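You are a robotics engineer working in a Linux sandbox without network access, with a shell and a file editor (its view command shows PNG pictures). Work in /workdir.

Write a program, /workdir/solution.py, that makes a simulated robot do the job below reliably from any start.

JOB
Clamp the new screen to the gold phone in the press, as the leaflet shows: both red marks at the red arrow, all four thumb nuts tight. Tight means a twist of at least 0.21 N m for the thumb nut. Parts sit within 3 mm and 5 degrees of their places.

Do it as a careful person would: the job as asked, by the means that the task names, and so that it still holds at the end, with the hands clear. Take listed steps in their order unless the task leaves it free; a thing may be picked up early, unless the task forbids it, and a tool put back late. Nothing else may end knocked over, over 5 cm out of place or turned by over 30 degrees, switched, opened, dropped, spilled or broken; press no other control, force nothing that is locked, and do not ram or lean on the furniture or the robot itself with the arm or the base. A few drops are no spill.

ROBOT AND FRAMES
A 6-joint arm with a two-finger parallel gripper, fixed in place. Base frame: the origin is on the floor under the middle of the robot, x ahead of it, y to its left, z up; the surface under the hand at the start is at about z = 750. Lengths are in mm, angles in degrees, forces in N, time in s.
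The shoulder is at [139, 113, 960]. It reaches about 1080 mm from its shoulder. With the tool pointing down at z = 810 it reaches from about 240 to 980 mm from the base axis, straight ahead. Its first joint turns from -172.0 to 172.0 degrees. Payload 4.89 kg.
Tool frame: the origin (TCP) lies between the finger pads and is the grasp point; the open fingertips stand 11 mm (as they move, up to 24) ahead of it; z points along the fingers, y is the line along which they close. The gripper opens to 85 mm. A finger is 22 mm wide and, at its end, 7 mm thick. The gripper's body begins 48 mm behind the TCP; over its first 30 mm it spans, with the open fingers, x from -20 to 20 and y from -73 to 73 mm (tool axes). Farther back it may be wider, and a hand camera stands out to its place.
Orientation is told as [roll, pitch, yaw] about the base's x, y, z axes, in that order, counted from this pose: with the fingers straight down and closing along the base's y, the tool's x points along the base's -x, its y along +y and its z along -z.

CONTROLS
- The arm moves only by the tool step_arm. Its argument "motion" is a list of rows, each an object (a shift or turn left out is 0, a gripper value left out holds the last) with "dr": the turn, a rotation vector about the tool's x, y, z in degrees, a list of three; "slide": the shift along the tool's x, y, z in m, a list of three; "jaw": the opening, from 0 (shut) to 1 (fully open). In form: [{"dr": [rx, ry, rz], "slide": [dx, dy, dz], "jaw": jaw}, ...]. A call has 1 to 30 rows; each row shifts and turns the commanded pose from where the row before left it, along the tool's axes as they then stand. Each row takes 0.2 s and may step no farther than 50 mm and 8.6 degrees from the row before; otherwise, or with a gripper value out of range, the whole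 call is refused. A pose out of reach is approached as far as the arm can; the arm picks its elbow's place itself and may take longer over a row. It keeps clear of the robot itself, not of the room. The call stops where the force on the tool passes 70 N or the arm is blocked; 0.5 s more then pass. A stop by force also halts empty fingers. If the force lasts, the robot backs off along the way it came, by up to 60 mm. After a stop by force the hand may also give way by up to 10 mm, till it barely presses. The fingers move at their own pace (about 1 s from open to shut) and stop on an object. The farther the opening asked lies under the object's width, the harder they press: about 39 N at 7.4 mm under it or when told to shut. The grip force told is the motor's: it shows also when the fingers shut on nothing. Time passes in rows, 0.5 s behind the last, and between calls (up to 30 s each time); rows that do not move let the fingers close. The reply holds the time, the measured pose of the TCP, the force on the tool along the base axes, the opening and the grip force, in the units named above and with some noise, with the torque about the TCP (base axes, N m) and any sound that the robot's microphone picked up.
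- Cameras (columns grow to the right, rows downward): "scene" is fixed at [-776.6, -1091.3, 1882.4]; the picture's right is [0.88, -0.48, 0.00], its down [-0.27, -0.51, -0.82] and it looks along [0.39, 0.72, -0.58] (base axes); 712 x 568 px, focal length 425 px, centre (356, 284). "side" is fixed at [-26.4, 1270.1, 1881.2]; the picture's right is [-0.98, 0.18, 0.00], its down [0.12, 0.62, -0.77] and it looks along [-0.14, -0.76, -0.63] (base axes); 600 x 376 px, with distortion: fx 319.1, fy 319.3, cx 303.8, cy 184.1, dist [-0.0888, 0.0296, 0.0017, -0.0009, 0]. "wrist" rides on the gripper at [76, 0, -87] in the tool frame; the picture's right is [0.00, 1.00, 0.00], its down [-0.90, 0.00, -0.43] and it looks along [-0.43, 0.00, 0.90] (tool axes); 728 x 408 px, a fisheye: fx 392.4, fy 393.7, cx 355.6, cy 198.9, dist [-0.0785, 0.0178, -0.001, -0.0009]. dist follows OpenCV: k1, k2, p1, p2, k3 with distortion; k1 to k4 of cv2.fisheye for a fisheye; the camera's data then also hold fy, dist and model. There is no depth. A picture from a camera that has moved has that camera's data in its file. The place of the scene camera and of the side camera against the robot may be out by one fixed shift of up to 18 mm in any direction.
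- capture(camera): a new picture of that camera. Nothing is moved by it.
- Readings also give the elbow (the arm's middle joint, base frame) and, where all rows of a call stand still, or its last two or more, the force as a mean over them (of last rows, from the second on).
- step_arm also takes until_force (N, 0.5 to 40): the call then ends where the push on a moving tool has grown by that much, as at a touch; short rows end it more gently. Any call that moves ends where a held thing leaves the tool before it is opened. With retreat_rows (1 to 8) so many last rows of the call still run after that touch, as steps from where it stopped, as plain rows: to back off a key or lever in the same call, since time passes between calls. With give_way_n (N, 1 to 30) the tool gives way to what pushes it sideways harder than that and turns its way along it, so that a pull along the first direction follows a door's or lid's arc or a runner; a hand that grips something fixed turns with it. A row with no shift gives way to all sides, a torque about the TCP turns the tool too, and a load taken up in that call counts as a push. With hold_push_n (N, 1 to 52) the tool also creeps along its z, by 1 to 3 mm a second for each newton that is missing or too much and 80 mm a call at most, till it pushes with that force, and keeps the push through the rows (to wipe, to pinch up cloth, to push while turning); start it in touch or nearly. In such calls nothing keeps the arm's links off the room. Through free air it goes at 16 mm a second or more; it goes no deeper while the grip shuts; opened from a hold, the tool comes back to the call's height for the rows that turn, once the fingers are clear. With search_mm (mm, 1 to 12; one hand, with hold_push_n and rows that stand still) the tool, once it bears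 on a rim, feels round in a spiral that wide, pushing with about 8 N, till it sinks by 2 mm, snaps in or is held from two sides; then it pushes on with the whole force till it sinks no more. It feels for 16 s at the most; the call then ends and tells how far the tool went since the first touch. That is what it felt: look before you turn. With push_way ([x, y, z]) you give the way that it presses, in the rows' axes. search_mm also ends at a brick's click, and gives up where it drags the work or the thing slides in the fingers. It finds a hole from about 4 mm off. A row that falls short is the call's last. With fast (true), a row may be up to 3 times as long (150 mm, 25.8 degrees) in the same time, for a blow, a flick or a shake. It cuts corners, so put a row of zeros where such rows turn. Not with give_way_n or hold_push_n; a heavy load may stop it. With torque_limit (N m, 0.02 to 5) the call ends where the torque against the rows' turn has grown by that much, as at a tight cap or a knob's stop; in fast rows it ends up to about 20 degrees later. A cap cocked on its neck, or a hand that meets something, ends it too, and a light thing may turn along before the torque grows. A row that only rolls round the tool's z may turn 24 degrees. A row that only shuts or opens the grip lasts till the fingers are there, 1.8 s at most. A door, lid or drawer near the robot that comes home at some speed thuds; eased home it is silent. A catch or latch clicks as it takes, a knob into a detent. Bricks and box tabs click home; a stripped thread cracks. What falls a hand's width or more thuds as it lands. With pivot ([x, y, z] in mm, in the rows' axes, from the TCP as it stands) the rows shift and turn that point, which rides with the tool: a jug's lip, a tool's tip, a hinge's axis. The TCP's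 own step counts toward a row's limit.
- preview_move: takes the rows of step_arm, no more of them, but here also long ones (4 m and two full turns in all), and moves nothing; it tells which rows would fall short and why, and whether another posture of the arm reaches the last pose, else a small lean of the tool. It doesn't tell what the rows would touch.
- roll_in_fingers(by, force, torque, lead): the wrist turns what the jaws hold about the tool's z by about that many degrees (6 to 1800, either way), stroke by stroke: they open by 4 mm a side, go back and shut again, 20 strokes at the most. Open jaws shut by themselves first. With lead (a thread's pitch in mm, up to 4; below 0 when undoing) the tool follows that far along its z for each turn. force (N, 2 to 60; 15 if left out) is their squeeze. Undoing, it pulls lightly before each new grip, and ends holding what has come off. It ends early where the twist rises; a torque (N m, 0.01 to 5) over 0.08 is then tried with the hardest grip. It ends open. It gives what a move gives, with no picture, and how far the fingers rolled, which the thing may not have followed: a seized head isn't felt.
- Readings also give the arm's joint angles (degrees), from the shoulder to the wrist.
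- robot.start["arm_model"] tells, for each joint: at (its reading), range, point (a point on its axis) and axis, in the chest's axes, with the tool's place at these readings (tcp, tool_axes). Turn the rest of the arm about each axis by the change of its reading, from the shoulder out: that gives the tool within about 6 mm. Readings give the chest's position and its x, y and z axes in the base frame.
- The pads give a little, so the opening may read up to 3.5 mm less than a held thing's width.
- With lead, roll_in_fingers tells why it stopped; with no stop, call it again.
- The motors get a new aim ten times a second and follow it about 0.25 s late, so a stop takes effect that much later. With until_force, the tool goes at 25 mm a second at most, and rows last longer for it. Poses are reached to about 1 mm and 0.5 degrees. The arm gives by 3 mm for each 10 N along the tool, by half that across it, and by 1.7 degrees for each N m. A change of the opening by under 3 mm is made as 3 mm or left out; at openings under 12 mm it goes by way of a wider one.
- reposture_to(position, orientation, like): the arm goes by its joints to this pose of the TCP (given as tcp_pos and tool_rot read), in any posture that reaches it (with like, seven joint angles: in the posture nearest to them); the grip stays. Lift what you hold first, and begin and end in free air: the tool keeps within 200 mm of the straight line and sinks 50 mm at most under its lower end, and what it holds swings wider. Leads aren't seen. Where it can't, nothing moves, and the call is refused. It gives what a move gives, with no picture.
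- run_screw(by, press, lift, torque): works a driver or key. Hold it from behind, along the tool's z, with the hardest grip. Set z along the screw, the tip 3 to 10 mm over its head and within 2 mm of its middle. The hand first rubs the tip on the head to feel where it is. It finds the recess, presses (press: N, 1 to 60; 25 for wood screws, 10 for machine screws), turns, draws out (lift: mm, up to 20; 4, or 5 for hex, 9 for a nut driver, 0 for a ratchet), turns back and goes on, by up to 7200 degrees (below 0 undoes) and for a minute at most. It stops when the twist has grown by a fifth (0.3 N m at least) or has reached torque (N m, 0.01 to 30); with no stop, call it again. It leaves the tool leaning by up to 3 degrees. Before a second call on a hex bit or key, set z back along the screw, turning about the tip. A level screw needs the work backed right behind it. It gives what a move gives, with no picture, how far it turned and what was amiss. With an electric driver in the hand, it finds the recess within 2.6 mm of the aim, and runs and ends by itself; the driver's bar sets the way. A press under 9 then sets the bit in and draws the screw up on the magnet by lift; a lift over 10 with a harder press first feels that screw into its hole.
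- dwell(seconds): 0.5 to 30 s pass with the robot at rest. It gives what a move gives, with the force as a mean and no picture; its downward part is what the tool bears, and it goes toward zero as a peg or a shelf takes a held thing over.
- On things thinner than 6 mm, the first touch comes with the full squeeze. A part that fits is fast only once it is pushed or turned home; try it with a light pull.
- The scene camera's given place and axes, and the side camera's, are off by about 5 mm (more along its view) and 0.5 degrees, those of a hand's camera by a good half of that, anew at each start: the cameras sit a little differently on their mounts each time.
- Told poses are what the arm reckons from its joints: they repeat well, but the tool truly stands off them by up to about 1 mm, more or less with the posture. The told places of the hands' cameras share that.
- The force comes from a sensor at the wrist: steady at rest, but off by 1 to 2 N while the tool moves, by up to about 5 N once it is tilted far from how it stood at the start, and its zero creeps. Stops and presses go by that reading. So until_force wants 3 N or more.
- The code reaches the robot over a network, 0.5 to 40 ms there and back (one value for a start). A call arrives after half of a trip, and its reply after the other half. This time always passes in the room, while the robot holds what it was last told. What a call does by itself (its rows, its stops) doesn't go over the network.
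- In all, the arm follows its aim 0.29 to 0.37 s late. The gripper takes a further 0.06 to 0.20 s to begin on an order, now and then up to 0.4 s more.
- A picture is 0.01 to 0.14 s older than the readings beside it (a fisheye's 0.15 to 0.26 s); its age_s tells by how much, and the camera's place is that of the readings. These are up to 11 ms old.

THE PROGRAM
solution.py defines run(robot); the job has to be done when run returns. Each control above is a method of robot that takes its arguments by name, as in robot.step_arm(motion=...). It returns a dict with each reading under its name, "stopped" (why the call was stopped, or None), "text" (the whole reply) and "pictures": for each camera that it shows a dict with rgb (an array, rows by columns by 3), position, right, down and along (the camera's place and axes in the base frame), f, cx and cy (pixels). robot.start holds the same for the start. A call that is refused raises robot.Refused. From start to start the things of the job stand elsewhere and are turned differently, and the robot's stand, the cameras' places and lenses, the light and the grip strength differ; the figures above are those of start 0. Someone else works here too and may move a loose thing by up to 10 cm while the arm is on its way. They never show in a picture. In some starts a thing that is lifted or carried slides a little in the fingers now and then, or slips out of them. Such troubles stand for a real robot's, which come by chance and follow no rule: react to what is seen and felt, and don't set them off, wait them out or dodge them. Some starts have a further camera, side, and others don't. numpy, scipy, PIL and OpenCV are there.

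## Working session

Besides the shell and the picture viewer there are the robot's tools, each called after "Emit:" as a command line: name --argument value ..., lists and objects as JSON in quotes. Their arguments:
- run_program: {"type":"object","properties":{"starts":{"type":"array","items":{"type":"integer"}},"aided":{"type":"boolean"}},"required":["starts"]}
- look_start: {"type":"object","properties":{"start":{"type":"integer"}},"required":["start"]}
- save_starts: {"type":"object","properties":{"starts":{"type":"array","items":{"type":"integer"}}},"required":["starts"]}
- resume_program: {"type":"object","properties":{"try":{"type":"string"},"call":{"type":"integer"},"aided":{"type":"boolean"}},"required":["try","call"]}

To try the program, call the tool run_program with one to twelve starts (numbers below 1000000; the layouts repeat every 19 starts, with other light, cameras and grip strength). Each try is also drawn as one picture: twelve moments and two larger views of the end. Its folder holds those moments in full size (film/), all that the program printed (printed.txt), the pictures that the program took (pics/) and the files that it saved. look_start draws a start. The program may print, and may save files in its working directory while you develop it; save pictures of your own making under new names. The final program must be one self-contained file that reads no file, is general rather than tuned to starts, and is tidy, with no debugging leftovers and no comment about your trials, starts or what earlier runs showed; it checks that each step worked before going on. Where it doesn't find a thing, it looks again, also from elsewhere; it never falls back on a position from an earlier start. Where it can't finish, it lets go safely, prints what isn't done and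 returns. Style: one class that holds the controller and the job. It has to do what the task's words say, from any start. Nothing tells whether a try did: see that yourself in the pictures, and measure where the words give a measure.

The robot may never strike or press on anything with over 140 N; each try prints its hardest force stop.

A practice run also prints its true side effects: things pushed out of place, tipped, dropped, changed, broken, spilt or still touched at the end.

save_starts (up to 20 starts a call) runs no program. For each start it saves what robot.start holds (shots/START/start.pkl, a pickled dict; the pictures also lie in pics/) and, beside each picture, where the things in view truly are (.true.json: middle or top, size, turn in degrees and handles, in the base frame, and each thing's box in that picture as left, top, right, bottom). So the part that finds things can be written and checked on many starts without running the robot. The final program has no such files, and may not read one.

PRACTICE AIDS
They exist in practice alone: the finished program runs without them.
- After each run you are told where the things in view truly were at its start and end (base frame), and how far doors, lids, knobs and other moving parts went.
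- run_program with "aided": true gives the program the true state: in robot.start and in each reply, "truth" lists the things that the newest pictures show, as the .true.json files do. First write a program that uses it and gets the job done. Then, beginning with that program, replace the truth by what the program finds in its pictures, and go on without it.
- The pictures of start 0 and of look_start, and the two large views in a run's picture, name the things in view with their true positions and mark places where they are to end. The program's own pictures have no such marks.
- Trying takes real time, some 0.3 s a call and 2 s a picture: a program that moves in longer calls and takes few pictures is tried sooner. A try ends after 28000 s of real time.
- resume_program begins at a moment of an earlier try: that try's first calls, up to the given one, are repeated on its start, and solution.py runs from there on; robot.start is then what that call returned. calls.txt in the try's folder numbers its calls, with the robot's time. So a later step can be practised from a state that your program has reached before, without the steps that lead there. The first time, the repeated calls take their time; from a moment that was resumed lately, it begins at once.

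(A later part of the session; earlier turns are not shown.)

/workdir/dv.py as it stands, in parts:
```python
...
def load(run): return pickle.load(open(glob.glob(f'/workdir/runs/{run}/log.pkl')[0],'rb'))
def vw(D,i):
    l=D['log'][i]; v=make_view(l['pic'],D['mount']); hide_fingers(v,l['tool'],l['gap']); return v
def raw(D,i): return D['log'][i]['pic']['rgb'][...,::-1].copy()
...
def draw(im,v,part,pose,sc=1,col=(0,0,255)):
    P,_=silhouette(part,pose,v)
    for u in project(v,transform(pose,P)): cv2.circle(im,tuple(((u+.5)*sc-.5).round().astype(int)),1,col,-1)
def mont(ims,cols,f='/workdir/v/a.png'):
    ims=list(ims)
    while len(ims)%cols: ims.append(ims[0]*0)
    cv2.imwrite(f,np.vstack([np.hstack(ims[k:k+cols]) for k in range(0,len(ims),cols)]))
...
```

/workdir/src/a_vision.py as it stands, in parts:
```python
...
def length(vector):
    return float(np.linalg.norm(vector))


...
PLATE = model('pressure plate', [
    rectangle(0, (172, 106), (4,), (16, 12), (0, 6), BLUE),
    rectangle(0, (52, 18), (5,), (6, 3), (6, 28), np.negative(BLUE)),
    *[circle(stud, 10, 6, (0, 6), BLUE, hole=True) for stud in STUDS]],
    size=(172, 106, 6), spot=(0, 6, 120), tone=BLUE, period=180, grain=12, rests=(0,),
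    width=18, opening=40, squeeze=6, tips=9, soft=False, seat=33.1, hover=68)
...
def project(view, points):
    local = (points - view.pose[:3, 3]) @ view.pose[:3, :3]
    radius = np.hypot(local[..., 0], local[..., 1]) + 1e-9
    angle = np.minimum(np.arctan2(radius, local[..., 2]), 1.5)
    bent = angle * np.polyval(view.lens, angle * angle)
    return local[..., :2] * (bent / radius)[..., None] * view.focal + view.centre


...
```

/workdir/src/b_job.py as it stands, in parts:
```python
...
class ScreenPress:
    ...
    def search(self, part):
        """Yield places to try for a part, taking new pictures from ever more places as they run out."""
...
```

Emit:
run_program --starts '[18,10,1,2]' --aided true

```text
start 18: the program ran to its end; ended at 703 s after 528 calls; force stops 0; side effects: none; picture: runs/017_start18/film.png
truly, at the start (base frame, mm): press base middle [587.0, -241.0, 781.0], turned -98.0 degrees; gold phone body middle [451.0, -86.0, 770.0], turned -102.0 degrees; new screen middle [470.0, 2.0, 767.0], turned -102.0 degrees; orange foam pad middle [582.0, -68.0, 770.0], turned -12.0 degrees; blue pressure plate middle [560.0, -402.0, 764.0], turned -90.0 degrees; yellow buffer middle [372.0, -264.0, 756.0], turned 177.0 degrees; yellow buffer middle [422.0, -559.0, 756.0], turned -88.0 degrees; yellow buffer middle [328.0, -368.0, 756.0], turned -43.0 degrees; yellow buffer middle [543.0, -491.0, 762.0], turned -10.0 degrees; thumb nut middle [466.0, -554.0, 763.0], turned -90.0 degrees; thumb nut middle [523.0, -569.0, 764.0], turned -143.0 degrees; thumb nut middle [643.0, -541.0, 764.0], turned -114.0 degrees; thumb nut middle [692.0, -481.0, 757.0], turned -106.0 degrees; plywood peg board middle [551.0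, -527.0, 755.0], turned -90.0 degrees; sim reader middle [511.0, -641.0, 765.0], turned -92.0 degrees; shield can middle [567.0, -643.0, 764.0], turned -92.0 degrees
truly, at the end (base frame, mm): press base middle [587.0, -241.0, 781.0], turned -98.0 degrees; gold phone body middle [587.0, -241.0, 770.0], turned -99.0 degrees; new screen middle [587.0, -241.0, 774.0], turned -99.0 degrees; orange foam pad middle [587.0, -241.0, 779.0], turned 82.0 degrees; blue pressure plate middle [587.0, -241.0, 797.0], turned -99.0 degrees; yellow buffer middle [510.0, -271.0, 795.0], turned 116.0 degrees; yellow buffer middle [664.0, -211.0, 795.0], turned 90.0 degrees; yellow buffer middle [507.0, -270.0, 819.0], turned -2.0 degrees; yellow buffer middle [510.0, -271.0, 807.0], turned 24.0 degrees; thumb nut middle [466.0, -554.0, 763.0], turned -90.0 degrees; thumb nut middle [523.0, -569.0, 764.0], turned -143.0 degrees; thumb nut middle [643.0, -541.0, 764.0], turned -114.0 degrees; thumb nut middle [692.0, -481.0, 757.0], turned -106.0 degrees; plywood peg board middle [551.0, -527.0, 755.0], turned -90.0 degrees; ribbed plywood board middle [506.0, -51.0, 758.0], turned -102.0 degrees; press leaflet middle [836.0, -172.0, 883.0], turned -90.0 degrees
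Not done: buffer 2 is not on its stud.
END t=703 real=834 cpu=65

start 10: the program ran to its end; ended at 1275 s after 968 calls; force stops 0; side effects: none; picture: runs/017_start10/film.png
truly, at the start (base frame, mm): press base middle [570.0, -156.0, 781.0], turned -99.0 degrees; gold phone body middle [473.0, -18.0, 770.0], turned -94.0 degrees; new screen middle [480.0, 71.0, 767.0], turned -94.0 degrees; orange foam pad middle [601.0, 17.0, 770.0], turned -4.0 degrees; blue pressure plate middle [357.0, -232.0, 764.0], turned -176.0 degrees; yellow buffer middle [521.0, -283.0, 756.0], turned -97.0 degrees; yellow buffer middle [444.0, -388.0, 762.0], turned -117.0 degrees; yellow buffer middle [626.0, -378.0, 762.0], turned -167.0 degrees; yellow buffer middle [656.0, -263.0, 756.0], turned -59.0 degrees; thumb nut middle [377.0, -454.0, 757.0], turned -129.0 degrees; thumb nut middle [518.0, -449.0, 763.0], turned -90.0 degrees; thumb nut middle [575.0, -450.0, 763.0], turned -90.0 degrees; thumb nut middle [705.0, -364.0, 757.0], turned -139.0 degrees; ribbed plywood board middle [524.0, 23.0, 758.0], turned -94.0 degrees; plywood peg board middle [547.0, -423.0, 755.0], turned -90.0 degrees; press leaflet middle [832.0, -86.0, 883.0], turned -82.0 degrees
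truly, at the end (base frame, mm): press base middle [570.0, -156.0, 781.0], turned -99.0 degrees; gold phone body middle [570.0, -156.0, 770.0], turned -99.0 degrees; new screen middle [570.0, -155.0, 774.0], turned -99.0 degrees; orange foam pad middle [570.0, -156.0, 780.0], turned 81.0 degrees; blue pressure plate middle [570.0, -156.0, 797.0], turned -100.0 degrees; yellow buffer middle [648.0, -127.0, 795.0], turned 94.0 degrees; yellow buffer middle [492.0, -184.0, 795.0], turned -67.0 degrees; yellow buffer middle [505.0, -103.0, 795.0], turned -107.0 degrees; yellow buffer middle [634.0, -208.0, 795.0], turned 96.0 degrees; thumb nut middle [647.0, -127.0, 809.0], turned -93.0 degrees; thumb nut middle [518.0, -449.0, 763.0], turned -90.0 degrees; thumb nut middle [492.0, -185.0, 809.0], turned 174.0 degrees; thumb nut middle [610.0, -156.0, 802.0], turned -36.0 degrees; press leaflet middle [838.0, -87.0, 883.0], turned -83.0 degrees; ribbed plywood board middle [524.0, 23.0, 758.0], turned -94.0 degrees; plywood peg board middle [547.0, -423.0, 755.0], turned -90.0 degrees
Not done: thumb nut 3 is not on its stud.
END t=1275 real=1303 cpu=113

start 1: the program ran to its end; ended at 608 s after 472 calls; force stops 0; side effects: sp plate is still touched; picture: runs/017_start1/film.png
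truly, at the start (base frame, mm): press base middle [589.0, -249.0, 781.0], turned -100.0 degrees; gold phone body middle [462.0, -115.0, 770.0], turned -88.0 degrees; new screen middle [459.0, -25.0, 767.0], turned -88.0 degrees; orange foam pad middle [585.0, -65.0, 770.0], turned 2.0 degrees; blue pressure plate middle [558.0, -390.0, 764.0], turned -88.0 degrees; yellow buffer middle [332.0, -495.0, 756.0], turned -39.0 degrees; yellow buffer middle [269.0, -399.0, 756.0], turned -93.0 degrees; yellow buffer middle [547.0, -472.0, 759.0], turned 46.0 degrees; yellow buffer middle [449.0, -251.0, 756.0], turned -124.0 degrees; thumb nut middle [420.0, -396.0, 757.0], turned -110.0 degrees; thumb nut middle [516.0, -555.0, 763.0], turned -90.0 degrees; thumb nut middle [573.0, -555.0, 763.0], turned -90.0 degrees; thumb nut middle [647.0, -553.0, 763.0], turned 24.0 degrees; ribbed plywood board middle [507.0, -68.0, 758.0], turned -88.0 degrees; pink cloth middle [445.0, 158.0, 772.0], its own corners [[403.0, 258.0, 751.0], [405.0, 172.0, 751.0], [507.0, 58.0, 751.0], [511.0, 188.0, 751.0]], 24% lying open; press leaflet middle [813.0, -330.0, 883.0], turned -90.0 degrees
truly, at the end (base frame, mm): press base middle [589.0, -249.0, 781.0], turned -100.0 degrees; gold phone body middle [589.0, -249.0, 770.0], turned -101.0 degrees; new screen middle [590.0, -250.0, 774.0], turned -101.0 degrees; orange foam pad middle [588.0, -250.0, 779.0], turned 80.0 degrees; blue pressure plate middle [589.0, -250.0, 796.0], turned -100.0 degrees; yellow buffer middle [652.0, -303.0, 793.0], turned 88.0 degrees; yellow buffer middle [667.0, -222.0, 794.0], turned 131.0 degrees; yellow buffer middle [510.0, -277.0, 794.0], turned 133.0 degrees; yellow buffer middle [449.0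, -251.0, 756.0], turned -124.0 degrees; thumb nut middle [420.0, -396.0, 757.0], turned -110.0 degrees; thumb nut middle [516.0, -556.0, 763.0], turned -90.0 degrees; thumb nut middle [573.0, -556.0, 763.0], turned -90.0 degrees; thumb nut middle [647.0, -554.0, 763.0], turned 24.0 degrees; press leaflet middle [813.0, -330.0, 883.0], turned -90.0 degrees; ribbed plywood board middle [507.0, -68.0, 758.0], turned -88.0 degrees; plywood peg board middle [545.0, -529.0, 755.0], turned -90.0 degrees
Not done: buffer 4 is not on its stud.
END t=608 real=609 cpu=73

start 2: the program ran to its end; ended at 293 s after 232 calls; force stops 0; side effects: none; picture: runs/017_start2/film.png
truly, at the start (base frame, mm): press base middle [585.0, -73.0, 781.0], turned -2.0 degrees; gold phone body middle [510.0, 114.0, 770.0], turned -95.0 degrees; new screen middle [518.0, 204.0, 767.0], turned -95.0 degrees; orange foam pad middle [638.0, 147.0, 770.0], turned -5.0 degrees; blue pressure plate middle [342.0, -161.0, 764.0], turned 138.0 degrees; yellow buffer middle [436.0, -13.0, 756.0], turned 118.0 degrees; yellow buffer middle [621.0, -311.0, 762.0], turned 97.0 degrees; yellow buffer middle [507.0, -223.0, 756.0], turned 148.0 degrees; yellow buffer middle [662.0, -224.0, 756.0], turned -135.0 degrees; thumb nut middle [460.0, -376.0, 763.0], turned 19.0 degrees; thumb nut middle [533.0, -369.0, 763.0], turned -54.0 degrees; thumb nut middle [579.0, -354.0, 763.0], turned -90.0 degrees; thumb nut middle [697.0, -440.0, 757.0], turned 164.0 degrees; press leaflet middle [808.0, -21.0, 883.0], turned -88.0 degrees; ribbed plywood board middle [561.0, 154.0, 758.0], turned -95.0 degrees; plywood peg board middle [551.0, -327.0, 755.0], turned -90.0 degrees
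truly, at the end (base frame, mm): press base middle [585.0, -73.0, 781.0], turned -2.0 degrees; gold phone body middle [586.0, -72.0, 770.0], turned -2.0 degrees; new screen middle [586.0, -73.0, 774.0], turned -2.0 degrees; orange foam pad middle [586.0, -73.0, 780.0], turned 178.0 degrees; blue pressure plate middle [586.0, -73.0, 813.0], turned 178.0 degrees; thumb nut middle [460.0, -376.0, 763.0], turned 19.0 degrees; thumb nut middle [533.0, -369.0, 763.0], turned -54.0 degrees; thumb nut middle [579.0, -354.0, 763.0], turned -90.0 degrees; thumb nut middle [697.0, -440.0, 757.0], turned 164.0 degrees; caddy leaflet middle [767.0, 660.0, 883.0], turned -90.0 degrees; pink cloth middle [445.0, 358.0, 772.0], its own corners [[403.0, 458.0, 751.0], [405.0, 372.0, 751.0], [507.0, 258.0, 751.0], [511.0, 387.0, 751.0]], 24% lying open; grey cleaning caddy middle [416.0, 669.0, 766.0], turned -90.0 degrees
Not done: the pressure plate is not in its place.
END t=293 real=320 cpu=40
```

```bash
cd /workdir && f(){ grep -v "^ *\. refine" $1 | sed -e 's/sightings (\([a-z ]*\)) -> /sightings /' -e 's/^ *//' | cut -c1-190; }; echo START2; f runs/017_start2/trace.txt | awk '/fit_flat \(pressure/{p=1} p' | head -36
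```

```text
START2
> fit_flat (pressure plate) t=170
sightings ((P<342.2 -162.1 749.7 y48.4 t0.0> view1)) 
> pick (pressure plate P<342.2 -162.1 749.7 y48.4 t0.0> view1) t=170
locate  -> P<341.9 -161.4 750.0 y48.4 t0.1> TRUE[[342.0, -161.0] z[750.0, 778.0] y-132 t0] #33
approach  -> (P<341.9 -161.4 750.0 y48.4 t0.0> T<341.9 -161.4 783.1 y-131.6 t0.0>) 
feel (T<341.9 -161.4 783.1 y-131.6 t0.0>) -> True T<342.0 -161.6 783.4 y-131.7 t0.2> F[0.1, -0.5, 0.4]
check_grip  -> True gap 18.1 grip [ 0.04 -0.   33.4 ] [ 0.  -0.2 -0. ] at P<341.3 -161.7 824.7 y48.4 t0.4> TRUE[[342.0, -161.0] z[825.0, 853.0] y-132 t0] #34
pick  -> True 
> lay (pressure plate) t=184
check_grip  -> True gap 18.1 grip [ 0.04 -0.   33.4 ] [ 0.  -0.2 -0. ] at P<435.1 -69.0 834.6 y88.6 t0.2> TRUE[[435.0, -68.0] z[834.0, 863.0] y-91 t0] #35
track (press P<585.0 -73.7 749.7 y88.4 t0.0> view35) -> P<586.5 -73.4 749.8 y88.4 t0.3> TRUE[[585.0, -73.0] z[750.0, 811.0] y88 t0] #35
follow_press  -> True P<586.5 -73.4 749.7 y88.4 t0.0>TRUE[[585.0, -73.0] z[750.0, 811.0] y88 t0]
> set_down (P<586.5 -73.4 782.8 y88.4 t0.0>) t=187
check_grip  -> True gap 18.1 grip [ 0.04 -0.   33.4 ] [ 0.  -0.2 -0. ] at P<586.7 -73.9 818.0 y88.6 t0.1> TRUE[[587.0, -73.0] z[818.0, 847.0] y-91 t0] #36
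feel (T<586.5 -73.5 811.2 y-91.6 t0.2> 3) -> False T<586.1 -73.8 831.4 y-91.9 t0.3> F[-0.5, -0.7, -3.1]TRUE[[586.0, -73.0] z[796.0, 828.0] y-92 t2]
check_grip  -> True gap 18.1 grip [ 0.4  -0.   33.31] [0.03 1.07 0.14] at P<436.8 -69.1 833.6 y88.7 t1.0> TRUE[[437.0, -69.0] z[832.0, 864.0] y-91 t1] #37
track (press P<586.5 -73.4 749.7 y88.4 t0.0> view37) -> P<586.0 -73.2 749.8 y88.4 t0.0> TRUE[[585.0, -73.0] z[750.0, 811.0] y88 t0] #37
follow_press  -> True P<586.0 -73.2 749.7 y88.4 t0.0>TRUE[[585.0, -73.0] z[750.0, 811.0] y88 t0]
> set_down (P<586.0 -73.2 782.8 y88.4 t0.0>) t=196
check_grip  -> True gap 18.1 grip [ 0.02  0.21 33.45] [0.05 1.08 0.1 ] at P<586.5 -73.4 818.4 y88.1 t0.2> TRUE[[586.0, -73.0] z[818.0, 847.0] y-92 t0] #38
feel (T<585.8 -72.6 811.2 y-91.8 t1.1> 3) -> False T<586.4 -73.1 831.3 y-91.5 t1.3> F[0.3, -0.4, -2.7]TRUE[[586.0, -73.0] z[794.0, 830.0] y-92 t3]
check_grip  -> True gap 18.1 grip [-0.12  0.21 33.74] [ 0.05 -1.42  0.  ] at P<436.3 -68.3 833.8 y88.0 t2.7> TRUE[[436.0, -67.0] z[830.0, 866.0] y-92 t3] #39
track (press P<586.0 -73.2 749.7 y88.4 t0.0> view39) -> P<586.5 -73.2 749.8 y88.4 t0.3> TRUE[[585.0, -73.0] z[750.0, 811.0] y88 t0] #39
follow_press  -> True P<586.5 -73.2 749.7 y88.4 t0.0>TRUE[[585.0, -73.0] z[750.0, 811.0] y88 t0]
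> set_down (P<586.5 -73.2 782.8 y88.4 t0.0>) t=205
check_grip  -> True gap 18.1 grip [-0.12  0.21 33.74] [ 0.05 -1.42  0.  ] at P<586.3 -73.0 818.4 y88.5 t0.3> TRUE[[586.0, -73.0] z[819.0, 847.0] y-92 t0] #40
feel (T<586.3 -73.9 811.5 y-91.6 t1.4> 3) -> False T<586.4 -73.6 832.4 y-91.5 t1.5> F[-0.5, -0.2, -2.5]TRUE[[586.0, -73.0] z[799.0, 828.0] y-92 t0]
track (pressure plate P<586.5 -73.2 782.8 y88.4 t0.0> view41) -> None TRUE[[586.0, -73.0] z[799.0, 827.0] y-92 t0] #41
> pick (pressure plate P<586.5 -73.2 782.8 y88.4 t0.0> view41) t=214
locate  -> None TRUE[[586.0, -73.0] z[799.0, 827.0] y-92 t0] #42
approach  -> (None None) 
pick  -> False 
sightings () 
move (T<459.7 -637.6 1056.7 y-57.9 t12.0>) -> False T<462.4 -638.9 1053.8 y-57.6 t11.7>None
sightings () 
```

```bash
cd /workdir && f(){ sed -e 's/sightings (\([a-z ]*\)) -> /sightings /' -e 's/^ *//' $1 | cut -c1-170; }; echo START18; f runs/017_start18/trace.txt | awk '/fit_ring \(buffer 1/{p=1} p' | head -42
```

```text
START18
> fit_ring (buffer 1) t=363
sightings ((P<371.7 -263.8 753.5 y0.0 t0.0> view34)) 
> pick (buffer P<371.7 -263.8 753.5 y0.0 t0.0> view34) t=363
ring_grasp  -> T<371.7 -263.8 783.6 y-60.0 t0.0> 
. refine buffer sup 0.74 seen 1.00 sc 0.87 P<371.4 -267.0 754.4 y-1.1 t26.6>
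locate  -> P<371.4 -267.0 754.4 y-1.1 t26.6> TRUE[[372.0, -264.0] z[750.0, 762.0] y-93 t0] #66
ring_grasp  -> T<373.4 -253.7 781.3 y-90.2 t26.6> 
. refine buffer sup 0.90 seen 1.00 sc 0.99 P<371.7 -265.0 748.4 y0.9 t0.7>
locate  -> P<371.7 -265.0 748.4 y0.9 t0.7> TRUE[[372.0, -264.0] z[750.0, 762.0] y-93 t0] #67
ring_grasp  -> T<371.7 -265.0 778.5 y-69.1 t0.0> 
. refine buffer sup 0.86 seen 1.00 sc 0.99 P<372.1 -264.2 749.7 y0.9 t1.6>
locate  -> P<372.1 -264.2 749.7 y0.9 t1.6> TRUE[[372.0, -264.0] z[750.0, 762.0] y-93 t0] #68
ring_grasp  -> T<372.1 -264.2 779.8 y0.9 t0.0> 
. refine buffer sup 0.89 seen 1.00 sc 0.99 P<372.0 -263.9 749.8 y0.9 t1.1>
locate  -> P<372.0 -263.9 749.8 y0.9 t1.1> TRUE[[372.0, -264.0] z[750.0, 762.0] y-93 t0] #69
ring_grasp  -> T<372.0 -263.9 779.9 y0.9 t0.0> 
approach  -> (P<372.0 -263.9 749.8 y0.9 t0.0> T<372.0 -263.9 779.9 y0.9 t0.0>) 
feel (T<372.0 -263.9 779.9 y0.9 t0.0>) -> True T<372.2 -264.1 779.5 y0.9 t0.1> F[-0.1, 0.3, 0.1]
. refine buffer sup 0.38 seen 0.69 sc 0.43 P<372.5 -263.2 829.1 y0.9 t0.3>
check_grip  -> True gap 15.7 grip [ 0.29  0.   29.75] [0.  0.1 0. ] at P<371.8 -263.4 829.0 y0.9 t0.1> TRUE[[371.0, -263.0] z[829.0, 841.0] y-93 t0] #70
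pick  -> True 
> thread (buffer 1) t=395
. refine buffer sup 0.68 seen 0.67 sc 0.52 P<560.6 -252.4 835.0 y21.3 t0.8>
check_grip  -> True gap 15.7 grip [ 0.29  0.   29.75] [0.  0.1 0. ] at P<560.8 -252.8 834.7 y21.3 t0.1> TRUE[[560.0, -253.0] z[835.0, 847.0] y-73 t0] #71
. refine pressure plate sup 0.66 seen 0.62 sc 0.50 P<586.7 -241.5 783.5 y-8.4 t0.1>
track (pressure plate P<586.7 -241.8 783.5 y-8.5 t0.0> view71) -> P<586.7 -241.5 783.5 y-8.4 t0.1> TRUE[[587.0, -242.0] z[783.0, 811.0] y-8 t0] #71
follow_press  -> True P<586.8 -242.2 750.5 y-8.3 t0.0>TRUE[[587.0, -241.0] z[750.0, 811.0] y-8 t0]
. refine stud sup 0.12 seen 1.00 sc 0.98 P<509.3 -271.1 811.5 y-0.0 t0.0>
track (stud P<509.6 -272.4 811.5 y0.0 t0.0> view71) -> None  #71
find_stud (1 view71) -> True 
> set_down (P<509.6 -272.4 789.6 y21.3 t0.0>) t=398
. refine buffer sup 0.64 seen 0.67 sc 0.36 P<509.7 -272.2 818.9 y21.3 t0.3>
check_grip  -> True gap 15.7 grip [ 0.29  0.   29.75] [0.  0.1 0. ] at P<509.8 -272.6 818.7 y21.3 t0.1> TRUE[[509.0, -272.0] z[819.0, 831.0] y-73 t0] #72
feel (T<509.8 -272.3 814.4 y21.3 t0.1> 3) -> False T<510.0 -272.8 840.7 y21.3 t0.2> F[-0.9, 0.0, 0.8]TRUE[[509.0, -273.0] z[811.0, 823.0] y-73 t1]
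. refine buffer sup 0.66 seen 0.69 sc 0.41 P<561.9 -252.6 834.8 y21.3 t0.3>
check_grip  -> True gap 17.9 grip [ 0.29  0.   29.75] [0.  0.1 0. ] at P<560.9 -253.4 834.8 y21.3 t0.1> TRUE[[561.0, -253.0] z[834.0, 849.0] y-74 t9] #73
. refine pressure plate sup 0.65 seen 0.63 sc 0.50 P<586.9 -241.8 783.5 y-8.5 t0.1>
track (pressure plate P<586.7 -241.5 783.5 y-8.4 t0.0> view73) -> P<586.9 -241.8 783.5 y-8.5 t0.1> TRUE[[587.0, -242.0] z[783.0, 811.0] y-8 t0] #73
follow_press  -> True P<587.0 -242.5 750.5 y-8.4 t0.0>TRUE[[587.0, -241.0] z[750.0, 811.0] y-8 t0]
. refine stud sup 0.31 seen 1.00 sc 0.97 P<510.2 -270.9 811.5 y-0.0 t0.0>
track (stud P<509.8 -272.6 811.5 y0.0 t0.0> view73) -> None  #73
find_stud (1 view73) -> True 
```

```bash
cd /workdir && cat > tr.sh <<'E'
#!/bin/bash
# tr.sh run from_regex n [grep-v regex]
sed -e 's/sightings (\([a-z ]*\)) -> /sightings /' -e 's/^ *//' -e 's/ t0\.0>/>/g' runs/$1/trace.txt | awk "/$2/{p=1} p" | grep -Ev "${4:-^\. refine|ring_grasp|^approach|^track \(press|^follow_press|^find_stud}" | head -$3 | cut -c1-${W:-175}
E
chmod +x tr.sh; ./tr.sh 017_start18 'fit_ring \(buffer 0' 400 '^\. refine (press|buffer|stud)|ring_grasp|^approach|^track \(press|^follow_press|^find_stud|^locate|^check|^sight|^pick|^> set_d|-> True T' | head -60
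```

```text
> fit_ring (buffer 0) t=241
> pick (buffer P<327.6 -367.0 753.5 y0.0> view35) t=241
> pick (buffer P<544.8 -490.7 753.5 y0.0> view37) t=279
> pick (buffer P<421.8 -557.5 753.5 y0.0> view37) t=314
> thread (buffer 0) t=339
track (stud P<663.6 -212.4 811.5 y0.0> view63) -> None  #63
feel (T<663.9 -212.3 814.6 y-158.5 t0.1> 3) -> False T<664.7 -212.4 839.5 y-158.8 t0.2> F[0.0, 0.5, 1.2]TRUE[[665.0, -212.0] z[811.0, 824.0] y-178 t2]
track (buffer P<664.0 -212.4 789.6 y0.0> view65) -> P<664.9 -211.3 789.9 y-0.0 t0.1> TRUE[[665.0, -211.0] z[789.0, 801.0] y-180 t0] #65
ring_on (buffer 0 39.10) -> True 
thread (buffer 0) -> True 
> fit_ring (buffer 1) t=363
> pick (buffer P<371.7 -263.8 753.5 y0.0> view34) t=363
> thread (buffer 1) t=395
track (stud P<509.6 -272.4 811.5 y0.0> view71) -> None  #71
feel (T<509.8 -272.3 814.4 y21.3 t0.1> 3) -> False T<510.0 -272.8 840.7 y21.3 t0.2> F[-0.9, 0.0, 0.8]TRUE[[509.0, -273.0] z[811.0, 823.0] y-73 t1]
track (stud P<509.8 -272.6 811.5 y0.0> view73) -> None  #73
feel (T<510.0 -272.5 814.4 y21.3 t0.1> 3) -> False T<509.9 -272.9 840.1 y21.3> F[-0.5, 0.0, 0.9]TRUE[[510.0, -273.0] z[810.0, 825.0] y-74 t9]
track (stud P<509.8 -272.7 811.5 y0.0> view75) -> None  #75
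feel (T<509.0 -273.2 814.1 y21.3 t0.2> 3) -> False T<509.2 -273.3 839.8 y21.3 t0.1> F[-1.1, 1.1, 1.7]TRUE[[509.0, -273.0] z[809.0, 824.0] y-85 t8]
track (buffer P<509.7 -272.3 789.6 y0.0> view77) -> None TRUE[[511.0, -271.0] z[799.0, 811.0] y-85 t1] #77
ring_on (buffer 1 39.10) -> False 
thread (buffer 1) -> False 
> pick (buffer P<545.4 -490.8 753.5 y0.0> view81) t=462
> thread (buffer 1) t=498
track (stud P<509.9 -272.5 811.5 y0.0> view90) -> P<510.3 -270.9 811.4 y-0.0>  #90
feel (T<510.5 -270.9 814.6 y21.3 t0.1> 3) -> False T<510.9 -271.1 831.9 y21.6 t0.1> F[-1.6, 0.1, 0.9]TRUE[[511.0, -271.0] z[801.0, 813.0] y-171 t1]
track (stud P<510.2 -271.1 811.5 y0.0> view92) -> None  #92
feel (T<510.4 -271.0 814.6 y20.4 t0.1> 3) -> False T<510.5 -270.8 831.9 y20.4 t0.1> F[-0.4, 0.8, 1.6]TRUE[[510.0, -271.0] z[789.0, 801.0] y-86 t1]
track (stud P<510.4 -271.0 811.5 y0.0> view94) -> None  #94
feel (T<510.7 -271.0 814.6 y20.4 t0.1> 3) -> False T<510.2 -271.1 831.9 y20.5 t0.4> F[-1.3, 0.1, 1.4]TRUE[[510.0, -271.0] z[789.0, 801.0] y-86 t0]
track (buffer P<510.3 -271.0 789.6 y0.0> view96) -> None TRUE[[510.0, -271.0] z[801.0, 813.0] y-173 t0] #96
ring_on (buffer 1 39.10) -> False 
thread (buffer 1) -> False 
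> pick (buffer P<327.8 -367.1 753.5 y0.0> view79) t=530
> thread (buffer 1) t=555
track (stud P<510.3 -271.0 811.5 y0.0> view101) -> P<510.0 -270.9 811.4 y-0.0>  #101
feel (T<510.2 -270.8 815.1 y20.5 t0.1> 3) -> False T<510.4 -270.7 843.4 y20.4 t0.1> F[-0.6, 1.1, 1.5]TRUE[[510.0, -271.0] z[789.0, 801.0] y-86 t0]
track (stud P<510.3 -269.0 811.5 y0.0> view103) -> None  #103
feel (T<508.0 -269.8 814.7 y20.3 t0.4> 3) -> False T<508.0 -269.7 840.5 y20.4 t0.2> F[0.1, -0.2, 1.7]TRUE[[508.0, -269.0] z[813.0, 825.0] y88 t0]
track (stud P<511.1 -270.5 811.5 y0.0> view105) -> P<510.2 -271.0 811.4 y-0.0>  #105
feel (T<507.9 -271.7 814.7 y19.9 t0.4> 3) -> False T<507.9 -271.1 839.2 y19.8 t0.5> F[-0.2, 0.9, 1.5]TRUE[[508.0, -271.0] z[813.0, 825.0] y87 t0]
track (buffer P<509.4 -270.2 789.6 y0.0> view107) -> None TRUE[[510.0, -271.0] z[801.0, 813.0] y114 t0] #107
ring_on (buffer 1 39.10) -> False 
thread (buffer 1) -> False 
> pick (buffer P<523.0 -316.9 753.5 y0.0> view80) t=635
> pick (buffer P<501.8 -308.2 753.5 y0.0> view115) t=694
```

```bash
cd /workdir && python - <<'E'
from dv import *
import re
ims=[]
for run in ('017_start18','017_start10','017_start1'):
    D=load(run); n=0; last=None
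    for line in open(f'runs/{run}/trace.txt'):
        m=re.search(r'track \(stud P<(\S+) (\S+) (\S+) .*view(\d+)',line)
        if m:
            p=np.array(m.groups()[:3],float); i=int(m.group(4))
            if last is not None and length(p-last)<10: continue
            last=p; v=vw(D,i); u=project(v,p)
            im=cv2.getRectSubPix(raw(D,i),(70,70),tuple(map(float,u))); im=cv2.resize(im,None,fx=3,fy=3,interpolation=cv2.INTER_CUBIC); cv2.putText(im,f'{run[9:]}:{i}',(2,14),0,.5,(255,0,255),1); ims.append(im)
mont(ims,7)
E
./tr.sh 017_start10 'fit_ring \(thumb nut 0' 400 '^\. refine (press|buffer|stud|thumb)|ring_grasp|^approach|^track \(press|^follow_press|^find_stud|^locate|^check|^sight|^pick|^> set_d|-> True T|^ring_on' | head -64
```

```text
> fit_ring (thumb nut 0) t=691
> pick (thumb nut P<376.3 -453.2 753.2 y0.0> view110) t=691
> thread (thumb nut 0) t=711
track (stud P<647.8 -128.0 811.2 y0.0> view129) -> P<648.7 -127.6 811.1 y-0.0>  #129
feel (T<649.6 -126.9 833.8 y-159.5 t0.6> 3) -> False T<648.2 -126.8 839.1 y-159.4 t1.2> F[-2.9, -2.2, -1.9]TRUE[[648.0, -127.0] z[809.0, 824.0] y178 t0]
track (thumb nut P<648.7 -127.1 808.9 y0.0> view132) -> P<648.5 -127.2 809.4 y-0.0> TRUE[[648.0, -127.0] z[809.0, 824.0] y178 t0] #132
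thread (thumb nut 0) -> True 
> run_down (0 11) t=729
stroke T<648.3 -126.8 838.0 y-115.1 t0.1> F [-3.0, 1.7, -0.4] T 0.05 gap 26.0 18.3  TRUE[[648.0, -127.0] z[808.0, 823.0] y-2 t0]
stroke T<648.3 -126.9 836.3 y-115.3 t0.2> F [-3.9, -1.5, -1.0] T 0.05 gap 26.0 18.9  TRUE[[648.0, -127.0] z[808.0, 823.0] y177 t0]
stroke T<648.4 -126.9 835.2 y-115.1> F [-2.8, -1.7, -1.2] T 0.02 gap 25.6 18.4  TRUE[[648.0, -127.0] z[807.0, 822.0] y-3 t0]
stroke T<648.6 -126.7 834.8 y-115.0 t0.4> F [0.0, -0.8, -3.7] T 0.01 gap 26.0 18.6  TRUE[[648.0, -127.0] z[806.0, 821.0] y178 t0]
stroke T<648.4 -126.4 835.1 y-114.9> F [-1.1, 2.2, -0.7] T 0.04 gap 26.0 16.2  TRUE[[648.0, -127.0] z[806.0, 821.0] y-3 t0]
stroke T<648.3 -126.9 833.6 y-115.0 t0.1> F [-2.6, 2.4, -0.8] T 0.07 gap 26.0 16.5  TRUE[[648.0, -127.0] z[805.0, 820.0] y177 t0]
stroke T<648.2 -126.9 833.9 y-115.3 t0.3> F [-3.0, 2.1, -1.0] T 0.05 gap 26.0 18.2  TRUE[[648.0, -127.0] z[804.0, 819.0] y-3 t0]
stroke T<648.6 -126.7 832.4 y-115.1 t0.1> F [-2.2, 2.1, -1.0] T 0.05 gap 26.0 18.2  TRUE[[648.0, -127.0] z[804.0, 819.0] y177 t0]
stroke T<648.2 -127.2 831.7 y-115.2 t0.1> F [-3.0, -1.8, -0.9] T 0.04 gap 26.0 18.5  TRUE[[648.0, -127.0] z[803.0, 818.0] y-3 t0]
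stroke T<648.4 -126.9 831.6 y-114.9 t0.1> F [-0.6, -1.2, -0.6] T 0.0 gap 26.0 18.1  TRUE[[648.0, -127.0] z[803.0, 818.0] y177 t0]
stroke T<648.1 -127.0 830.7 y-115.3 t0.3> F [-2.8, -2.0, -0.6] T 0.06 gap 25.6 16.7  TRUE[[648.0, -127.0] z[802.0, 817.0] y-3 t0]
track (thumb nut P<648.3 -127.1 802.0 y0.0> view133) -> P<648.1 -127.2 802.4 y-0.0> TRUE[[648.0, -127.0] z[802.0, 817.0] y-3 t0] #133
> fit_ring (thumb nut 1) t=845
> pick (thumb nut P<521.2 -449.8 753.2 y0.0> view109) t=845
> pick (thumb nut P<576.3 -452.9 753.2 y0.0> view110) t=882
> thread (thumb nut 1) t=910
track (stud P<492.5 -185.0 811.2 y0.0> view146) -> None  #146
feel (T<492.1 -185.4 833.4 y20.4 t0.2> 3) -> False T<492.0 -185.1 837.0 y20.3> F[0.1, -1.6, -9.1]TRUE[[492.0, -185.0] z[809.0, 824.0] y88 t0]
track (thumb nut P<492.5 -185.0 808.9 y0.0> view148) -> P<492.5 -184.4 809.2 y0.0> TRUE[[492.0, -185.0] z[809.0, 824.0] y88 t0] #148
thread (thumb nut 1) -> True 
> run_down (1 11) t=925
stroke T<492.7 -184.9 837.5 y-129.5 t0.3> F [0.1, -1.5, -3.7] T 0.03 gap 27.6 23.4  TRUE[[492.0, -185.0] z[808.0, 823.0] y-92 t0]
stroke T<492.8 -184.9 836.9 y-129.5 t0.1> F [-0.2, -0.4, -1.1] T 0.03 gap 27.6 22.0  TRUE[[492.0, -185.0] z[808.0, 823.0] y88 t0]
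stroke T<493.0 -184.3 835.2 y-130.0 t0.1> F [3.1, 1.0, -1.9] T 0.05 gap 27.6 21.5  TRUE[[492.0, -185.0] z[807.0, 822.0] y-92 t0]
stroke T<492.5 -184.6 834.7 y-129.7 t0.1> F [-0.2, -0.5, -4.1] T 0.02 gap 27.6 21.4  TRUE[[492.0, -185.0] z[806.0, 821.0] y88 t0]
stroke T<492.7 -184.9 834.3 y-129.8 t0.3> F [3.0, 1.7, -0.9] T 0.04 gap 27.6 21.4  TRUE[[492.0, -185.0] z[806.0, 821.0] y-93 t0]
stroke T<492.9 -184.6 833.7 y-130.0 t0.1> F [2.7, 1.4, -0.9] T 0.05 gap 27.6 20.9  TRUE[[492.0, -185.0] z[805.0, 820.0] y87 t0]
stroke T<493.0 -184.5 833.1 y-129.7 t0.1> F [3.7, 0.4, -1.0] T 0.04 gap 27.6 21.0  TRUE[[492.0, -185.0] z[804.0, 819.0] y-93 t0]
stroke T<492.7 -184.6 832.8 y-130.0 t0.2> F [2.8, 1.3, -0.9] T 0.04 gap 27.6 21.5  TRUE[[492.0, -185.0] z[804.0, 819.0] y86 t0]
stroke T<492.8 -184.6 832.3 y-130.0 t0.1> F [3.2, 0.6, -0.9] T 0.04 gap 27.6 21.2  TRUE[[492.0, -185.0] z[803.0, 818.0] y-94 t0]
stroke T<492.7 -184.8 831.8 y-129.7 t0.1> F [0.4, 3.9, -1.3] T 0.05 gap 27.6 21.8  TRUE[[492.0, -185.0] z[803.0, 818.0] y85 t0]
stroke T<492.9 -184.4 830.5 y-130.0 t0.1> F [2.8, 1.4, -0.9] T 0.05 gap 27.6 21.1  TRUE[[492.0, -185.0] z[802.0, 817.0] y-96 t0]
track (thumb nut P<492.5 -185.0 802.0 y0.0> view149) -> P<492.4 -184.3 802.2 y0.0> TRUE[[492.0, -185.0] z[802.0, 817.0] y-96 t0] #149
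> fit_ring (thumb nut 2) t=1033
> pick (thumb nut P<703.9 -362.5 753.2 y0.0> view111) t=1033
> thread (thumb nut 2) t=1069
track (thumb nut P<634.5 -208.2 808.9 y0.0> view159) -> None TRUE[[610.0, -156.0] z[783.0, 820.0] y54 t50] #159
thread (thumb nut 2) -> False 
> pick (thumb nut P<519.2 -454.0 753.2 y0.0> view161) t=1108
> pick (thumb nut P<684.9 -160.5 753.2 y0.0> view162) t=1145
> pick (thumb nut P<701.9 -105.0 753.2 y0.0> view160) t=1151
> pick (thumb nut P<505.0 -227.0 753.2 y0.0> view162) t=1156
> pick (thumb nut P<520.9 -450.1 753.2 y0.0> view180) t=1216
> pick (thumb nut P<510.6 -246.1 753.2 y0.0> view179) t=1256
> pick (thumb nut P<690.6 -179.5 753.2 y0.0> view179) t=1262
> pick (thumb nut P<677.4 -107.2 753.2 y0.0> view181) t=1266
> pick (thumb nut P<717.1 -92.7 753.2 y0.0> view176) t=1271
```

View /workdir/v/a.png

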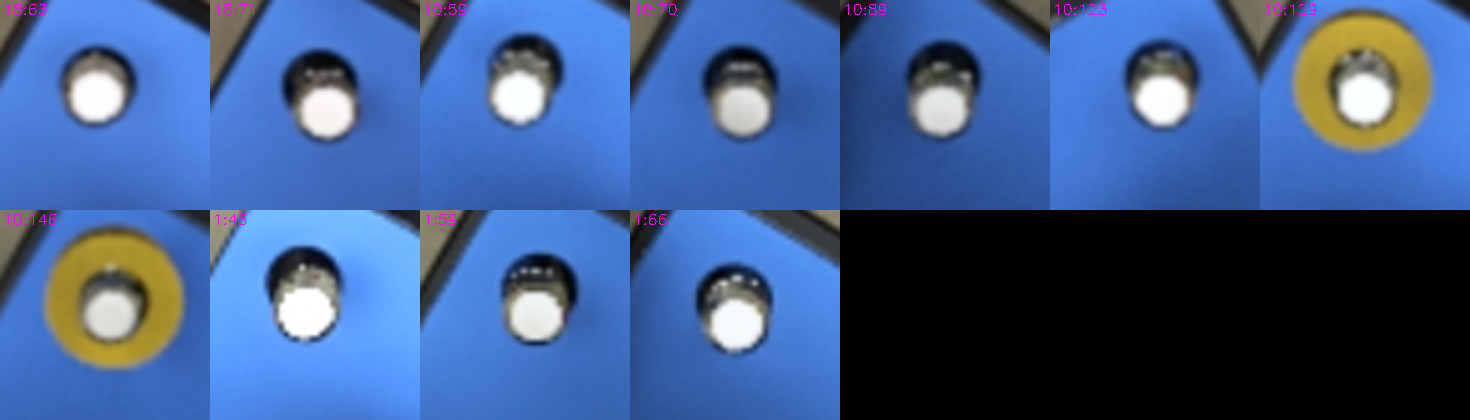

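```bash
cd /workdir && ./tr.sh 017_start10 'fit_ring \(thumb nut 2' 30 '^\. refine (press|buffer|stud)|^approach|^track \(press|^follow_press|^find_stud|^sight'; echo; ./tr.sh 017_start1 'fit_ring \(buffer 0' 400 '^\. refine (press|buffer|stud)|ring_grasp|^approach|^track \(press|^follow_press|^find_stud|^locate|^check|^sight|^> set_d|-> True T|^ring_on|^track .stud' | head -40
```

```text
> fit_ring (thumb nut 2) t=1033
> pick (thumb nut P<703.9 -362.5 753.2 y0.0> view111) t=1033
ring_grasp  -> T<703.9 -362.5 782.8 y-50.0> 
. refine thumb nut sup 0.83 seen 1.00 sc 0.97 P<704.8 -362.0 753.2 y0.1 t5.4>
locate  -> P<704.8 -362.0 753.2 y0.1 t5.4> TRUE[[705.0, -364.0] z[750.0, 765.0] y-49 t0] #150
ring_grasp  -> T<704.8 -362.0 782.8 y-79.9> 
. refine thumb nut sup 0.97 seen 1.00 sc 0.96 P<705.2 -364.9 748.1 y-0.1 t0.6>
locate  -> P<705.2 -364.9 748.1 y-0.1 t0.6> TRUE[[705.0, -364.0] z[750.0, 765.0] y-49 t0] #151
ring_grasp  -> T<705.2 -364.9 777.7 y-100.1> 
. refine thumb nut sup 0.97 seen 1.00 sc 0.96 P<704.9 -365.1 748.3 y1.2 t0.9>
locate  -> P<704.9 -365.1 748.3 y1.2 t0.9> TRUE[[705.0, -364.0] z[750.0, 765.0] y-49 t0] #152
ring_grasp  -> T<704.9 -365.1 777.8 y-138.8> 
. refine thumb nut sup 0.98 seen 1.00 sc 0.96 P<704.6 -364.6 748.9 y1.1 t1.0>
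locate  -> P<704.6 -364.6 748.9 y1.1 t1.0> TRUE[[705.0, -364.0] z[750.0, 765.0] y-49 t0] #153
ring_grasp  -> T<704.6 -364.6 778.5 y1.1> 
. refine thumb nut sup 0.98 seen 1.00 sc 0.97 P<705.1 -363.8 750.6 y1.5 t0.3>
locate  -> P<705.1 -363.8 750.6 y1.5 t0.3> TRUE[[705.0, -364.0] z[750.0, 765.0] y-49 t0] #154
ring_grasp  -> T<705.1 -363.8 780.1 y-8.5> 
feel (T<705.1 -363.8 780.1 y-8.5>) -> True T<705.5 -364.2 779.8 y-8.5 t0.1> F[0.0, -0.6, -0.8]
. refine thumb nut sup 0.72 seen 0.78 sc 0.63 P<705.6 -363.9 828.6 y-8.5 t0.4>
check_grip  -> True gap 28.0 grip [ 0.49  0.   29.3 ] [0.  0.1 0. ] at P<705.0 -364.4 828.8 y-8.5 t0.1> TRUE[[705.0, -364.0] z[828.0, 843.0] y-49 t0] #155
pick  -> True 
> thread (thumb nut 2) t=1069
. refine thumb nut sup 0.83 seen 0.78 sc 0.59 P<609.1 -158.9 834.2 y117.2>
check_grip  -> True gap 28.0 grip [ 0.49  0.   29.3 ] [0.  0.1 0. ] at P<609.9 -159.7 834.4 y117.2 t0.2> TRUE[[609.0, -159.0] z[833.0, 848.0] y77 t0] #156
locate  -> None TRUE[[570.0, -156.0] z[783.0, 811.0] y-10 t0] #156
. refine thumb nut sup 0.89 seen 0.78 sc 0.60 P<608.9 -158.9 834.0 y117.5 t0.1>
check_grip  -> True gap 28.0 grip [-0.67  0.54 29.74] [-0.   -0.02  0.  ] at P<608.9 -158.9 834.0 y117.5 t0.1> TRUE[[609.0, -159.0] z[833.0, 848.0] y77 t0] #157
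locate  -> None TRUE[[570.0, -156.0] z[783.0, 811.0] y-10 t0] #157
. refine thumb nut sup 0.86 seen 0.78 sc 0.60 P<608.8 -158.8 833.8 y117.5 t0.1>

> fit_ring (buffer 0) t=218
> pick (buffer P<270.6 -396.9 752.4 y0.0> view2) t=218
pick  -> True 
> thread (buffer 0) t=244
feel (T<667.2 -222.5 812.1 y-160.8 t0.1> 3) -> False T<667.3 -222.0 839.4 y-160.8 t0.2> F[-0.9, -0.2, -0.1]TRUE[[667.0, -223.0] z[811.0, 823.0] y-153 t1]
track (buffer P<667.0 -222.6 788.5 y0.0> view48) -> P<667.2 -221.9 788.7 y0.0 t0.1> TRUE[[667.0, -222.0] z[789.0, 801.0] y-138 t0] #48
thread (buffer 0) -> True 
> fit_ring (buffer 1) t=265
> pick (buffer P<447.7 -251.4 752.4 y0.0> view1) t=265
pick  -> False 
> pick (buffer P<547.4 -470.2 752.4 y0.0> view12) t=306
pick  -> True 
> thread (buffer 1) t=325
feel (T<511.2 -276.7 813.1 y19.4 t0.2> 3) -> False T<511.5 -277.3 840.3 y19.6 t0.1> F[-0.4, 0.6, 0.3]TRUE[[511.0, -277.0] z[811.0, 824.0] y-129 t4]
track (buffer P<511.6 -277.1 788.5 y0.0> view61) -> P<510.6 -275.7 788.7 y-0.0 t0.1> TRUE[[510.0, -276.0] z[789.0, 801.0] y-138 t0] #61
thread (buffer 1) -> True 
> fit_ring (buffer 2) t=348
> pick (buffer P<333.2 -493.6 752.4 y0.0> view2) t=348
pick  -> True 
> thread (buffer 2) t=376
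feel (T<653.1 -302.0 812.5 y111.2 t0.9> 3) -> False T<653.9 -302.8 840.1 y111.1 t1.0> F[-1.0, -0.3, 0.2]TRUE[[653.0, -303.0] z[810.0, 825.0] y178 t8]
track (buffer P<654.2 -302.9 788.5 y0.0> view68) -> P<653.2 -300.9 788.7 y0.0> TRUE[[653.0, -302.0] z[789.0, 801.0] y178 t0] #68
thread (buffer 2) -> True 
> fit_ring (buffer 3) t=402
> pick (buffer P<447.5 -251.3 752.4 y0.0> view69) t=432
pick  -> False 
> pick (buffer P<449.2 -249.3 752.4 y0.0> view84) t=523
pick  -> False 
> pick (buffer P<519.6 -299.6 752.4 y0.0> view84) t=562
pick  -> False 
> pick (buffer P<678.7 -300.5 752.4 y0.0> view87) t=598
pick  -> False 
```

```bash
cd /workdir && grep -A3 "#156" runs/017_start10/trace.txt | cut -c1-150 | head -8; python - <<'E'
from dv import *
D=load('017_start10'); ims=[]
for i in (129,146,156,159):
    v=vw(D,i); im=raw(D,i); draw(im,v,PLATE,D['log'][i]['press']@D['marker']); ims.append(im)
mont(ims,2)
E
./tr.sh 017_start1 'fit_ring \(buffer 1' 24 '^\. refine|^sight'
```

```text
    check_grip  -> True gap 28.0 grip [ 0.49  0.   29.3 ] [0.  0.1 0. ] at P<609.9 -159.7 834.4 y117.2 t0.2> TRUE[[609.0, -159.0] z[833.0, 848.0] y77 
          . refine pressure plate sup 0.48 seen 0.67 sc 0.36 P<570.6 -155.7 783.6 y-9.4 t0.1>
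        track (pressure plate P<570.8 -155.7 783.4 y-9.7 t0.0> view156) -> None TRUE[[570.0, -156.0] z[783.0, 811.0] y-10 t0] #156
          . refine pressure plate sup 0.61 seen 0.67 sc 0.35 P<570.8 -156.2 785.4 y-9.4 t1.5>
          . refine pressure plate sup 0.61 seen 0.67 sc 0.35 P<570.8 -156.2 785.4 y170.6 t1.5>
        locate  -> None TRUE[[570.0, -156.0] z[783.0, 811.0] y-10 t0] #156
      follow_press  -> False P<570.2 -156.3 750.2 y-9.4 t0.0>TRUE[[570.0, -156.0] z[750.0, 811.0] y-9 t0]
    find_stud (2 view156) -> False 
> fit_ring (buffer 1) t=265
> pick (buffer P<447.7 -251.4 752.4 y0.0> view1) t=265
ring_grasp  -> T<447.7 -251.4 782.5 y-130.0> 
locate  -> P<450.4 -250.5 752.4 y0.0 t2.9> TRUE[[449.0, -251.0] z[750.0, 762.0] y-34 t0] #49
ring_grasp  -> T<450.4 -250.5 782.5 y-50.0> 
locate  -> P<449.5 -251.0 749.8 y1.0 t0.8> TRUE[[449.0, -251.0] z[750.0, 762.0] y-34 t0] #50
ring_grasp  -> T<449.5 -251.0 779.9 y-119.0> 
locate  -> P<449.3 -251.0 749.5 y0.9 t1.2> TRUE[[449.0, -251.0] z[750.0, 762.0] y-34 t0] #51
ring_grasp  -> T<449.3 -251.0 779.6 y-79.1> 
locate  -> P<449.6 -250.9 750.1 y1.9 t0.9> TRUE[[449.0, -251.0] z[750.0, 762.0] y-34 t0] #52
ring_grasp  -> T<449.6 -250.9 780.2 y-128.1> 
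locate  -> P<449.4 -251.0 749.7 y2.5 t1.1> TRUE[[449.0, -251.0] z[750.0, 762.0] y-34 t0] #53
ring_grasp  -> T<449.4 -251.0 779.8 y-77.5> 
locate  -> P<449.4 -250.9 749.5 y2.5 t0.6> TRUE[[449.0, -251.0] z[750.0, 762.0] y-34 t0] #54
ring_grasp  -> T<449.4 -250.9 779.6 y-127.5> 
locate  -> P<449.3 -250.9 749.8 y2.5 t1.5> TRUE[[449.0, -251.0] z[750.0, 762.0] y-34 t0] #55
approach  -> (None None) 
pick  -> False 
> pick (buffer P<547.4 -470.2 752.4 y0.0> view12) t=306
ring_grasp  -> T<547.4 -470.2 782.5 y-130.0> 
locate  -> P<547.0 -474.8 753.5 y-0.2 t27.1> TRUE[[547.0, -472.0] z[748.0, 771.0] y136 t28] #56
ring_grasp  -> T<547.4 -461.1 780.3 y-80.0 t27.1> 
locate  -> P<547.2 -474.8 753.9 y-1.1 t27.3> TRUE[[547.0, -472.0] z[748.0, 771.0] y136 t28] #57
ring_grasp  -> T<547.4 -461.0 780.6 y-81.2 t27.3> 
```

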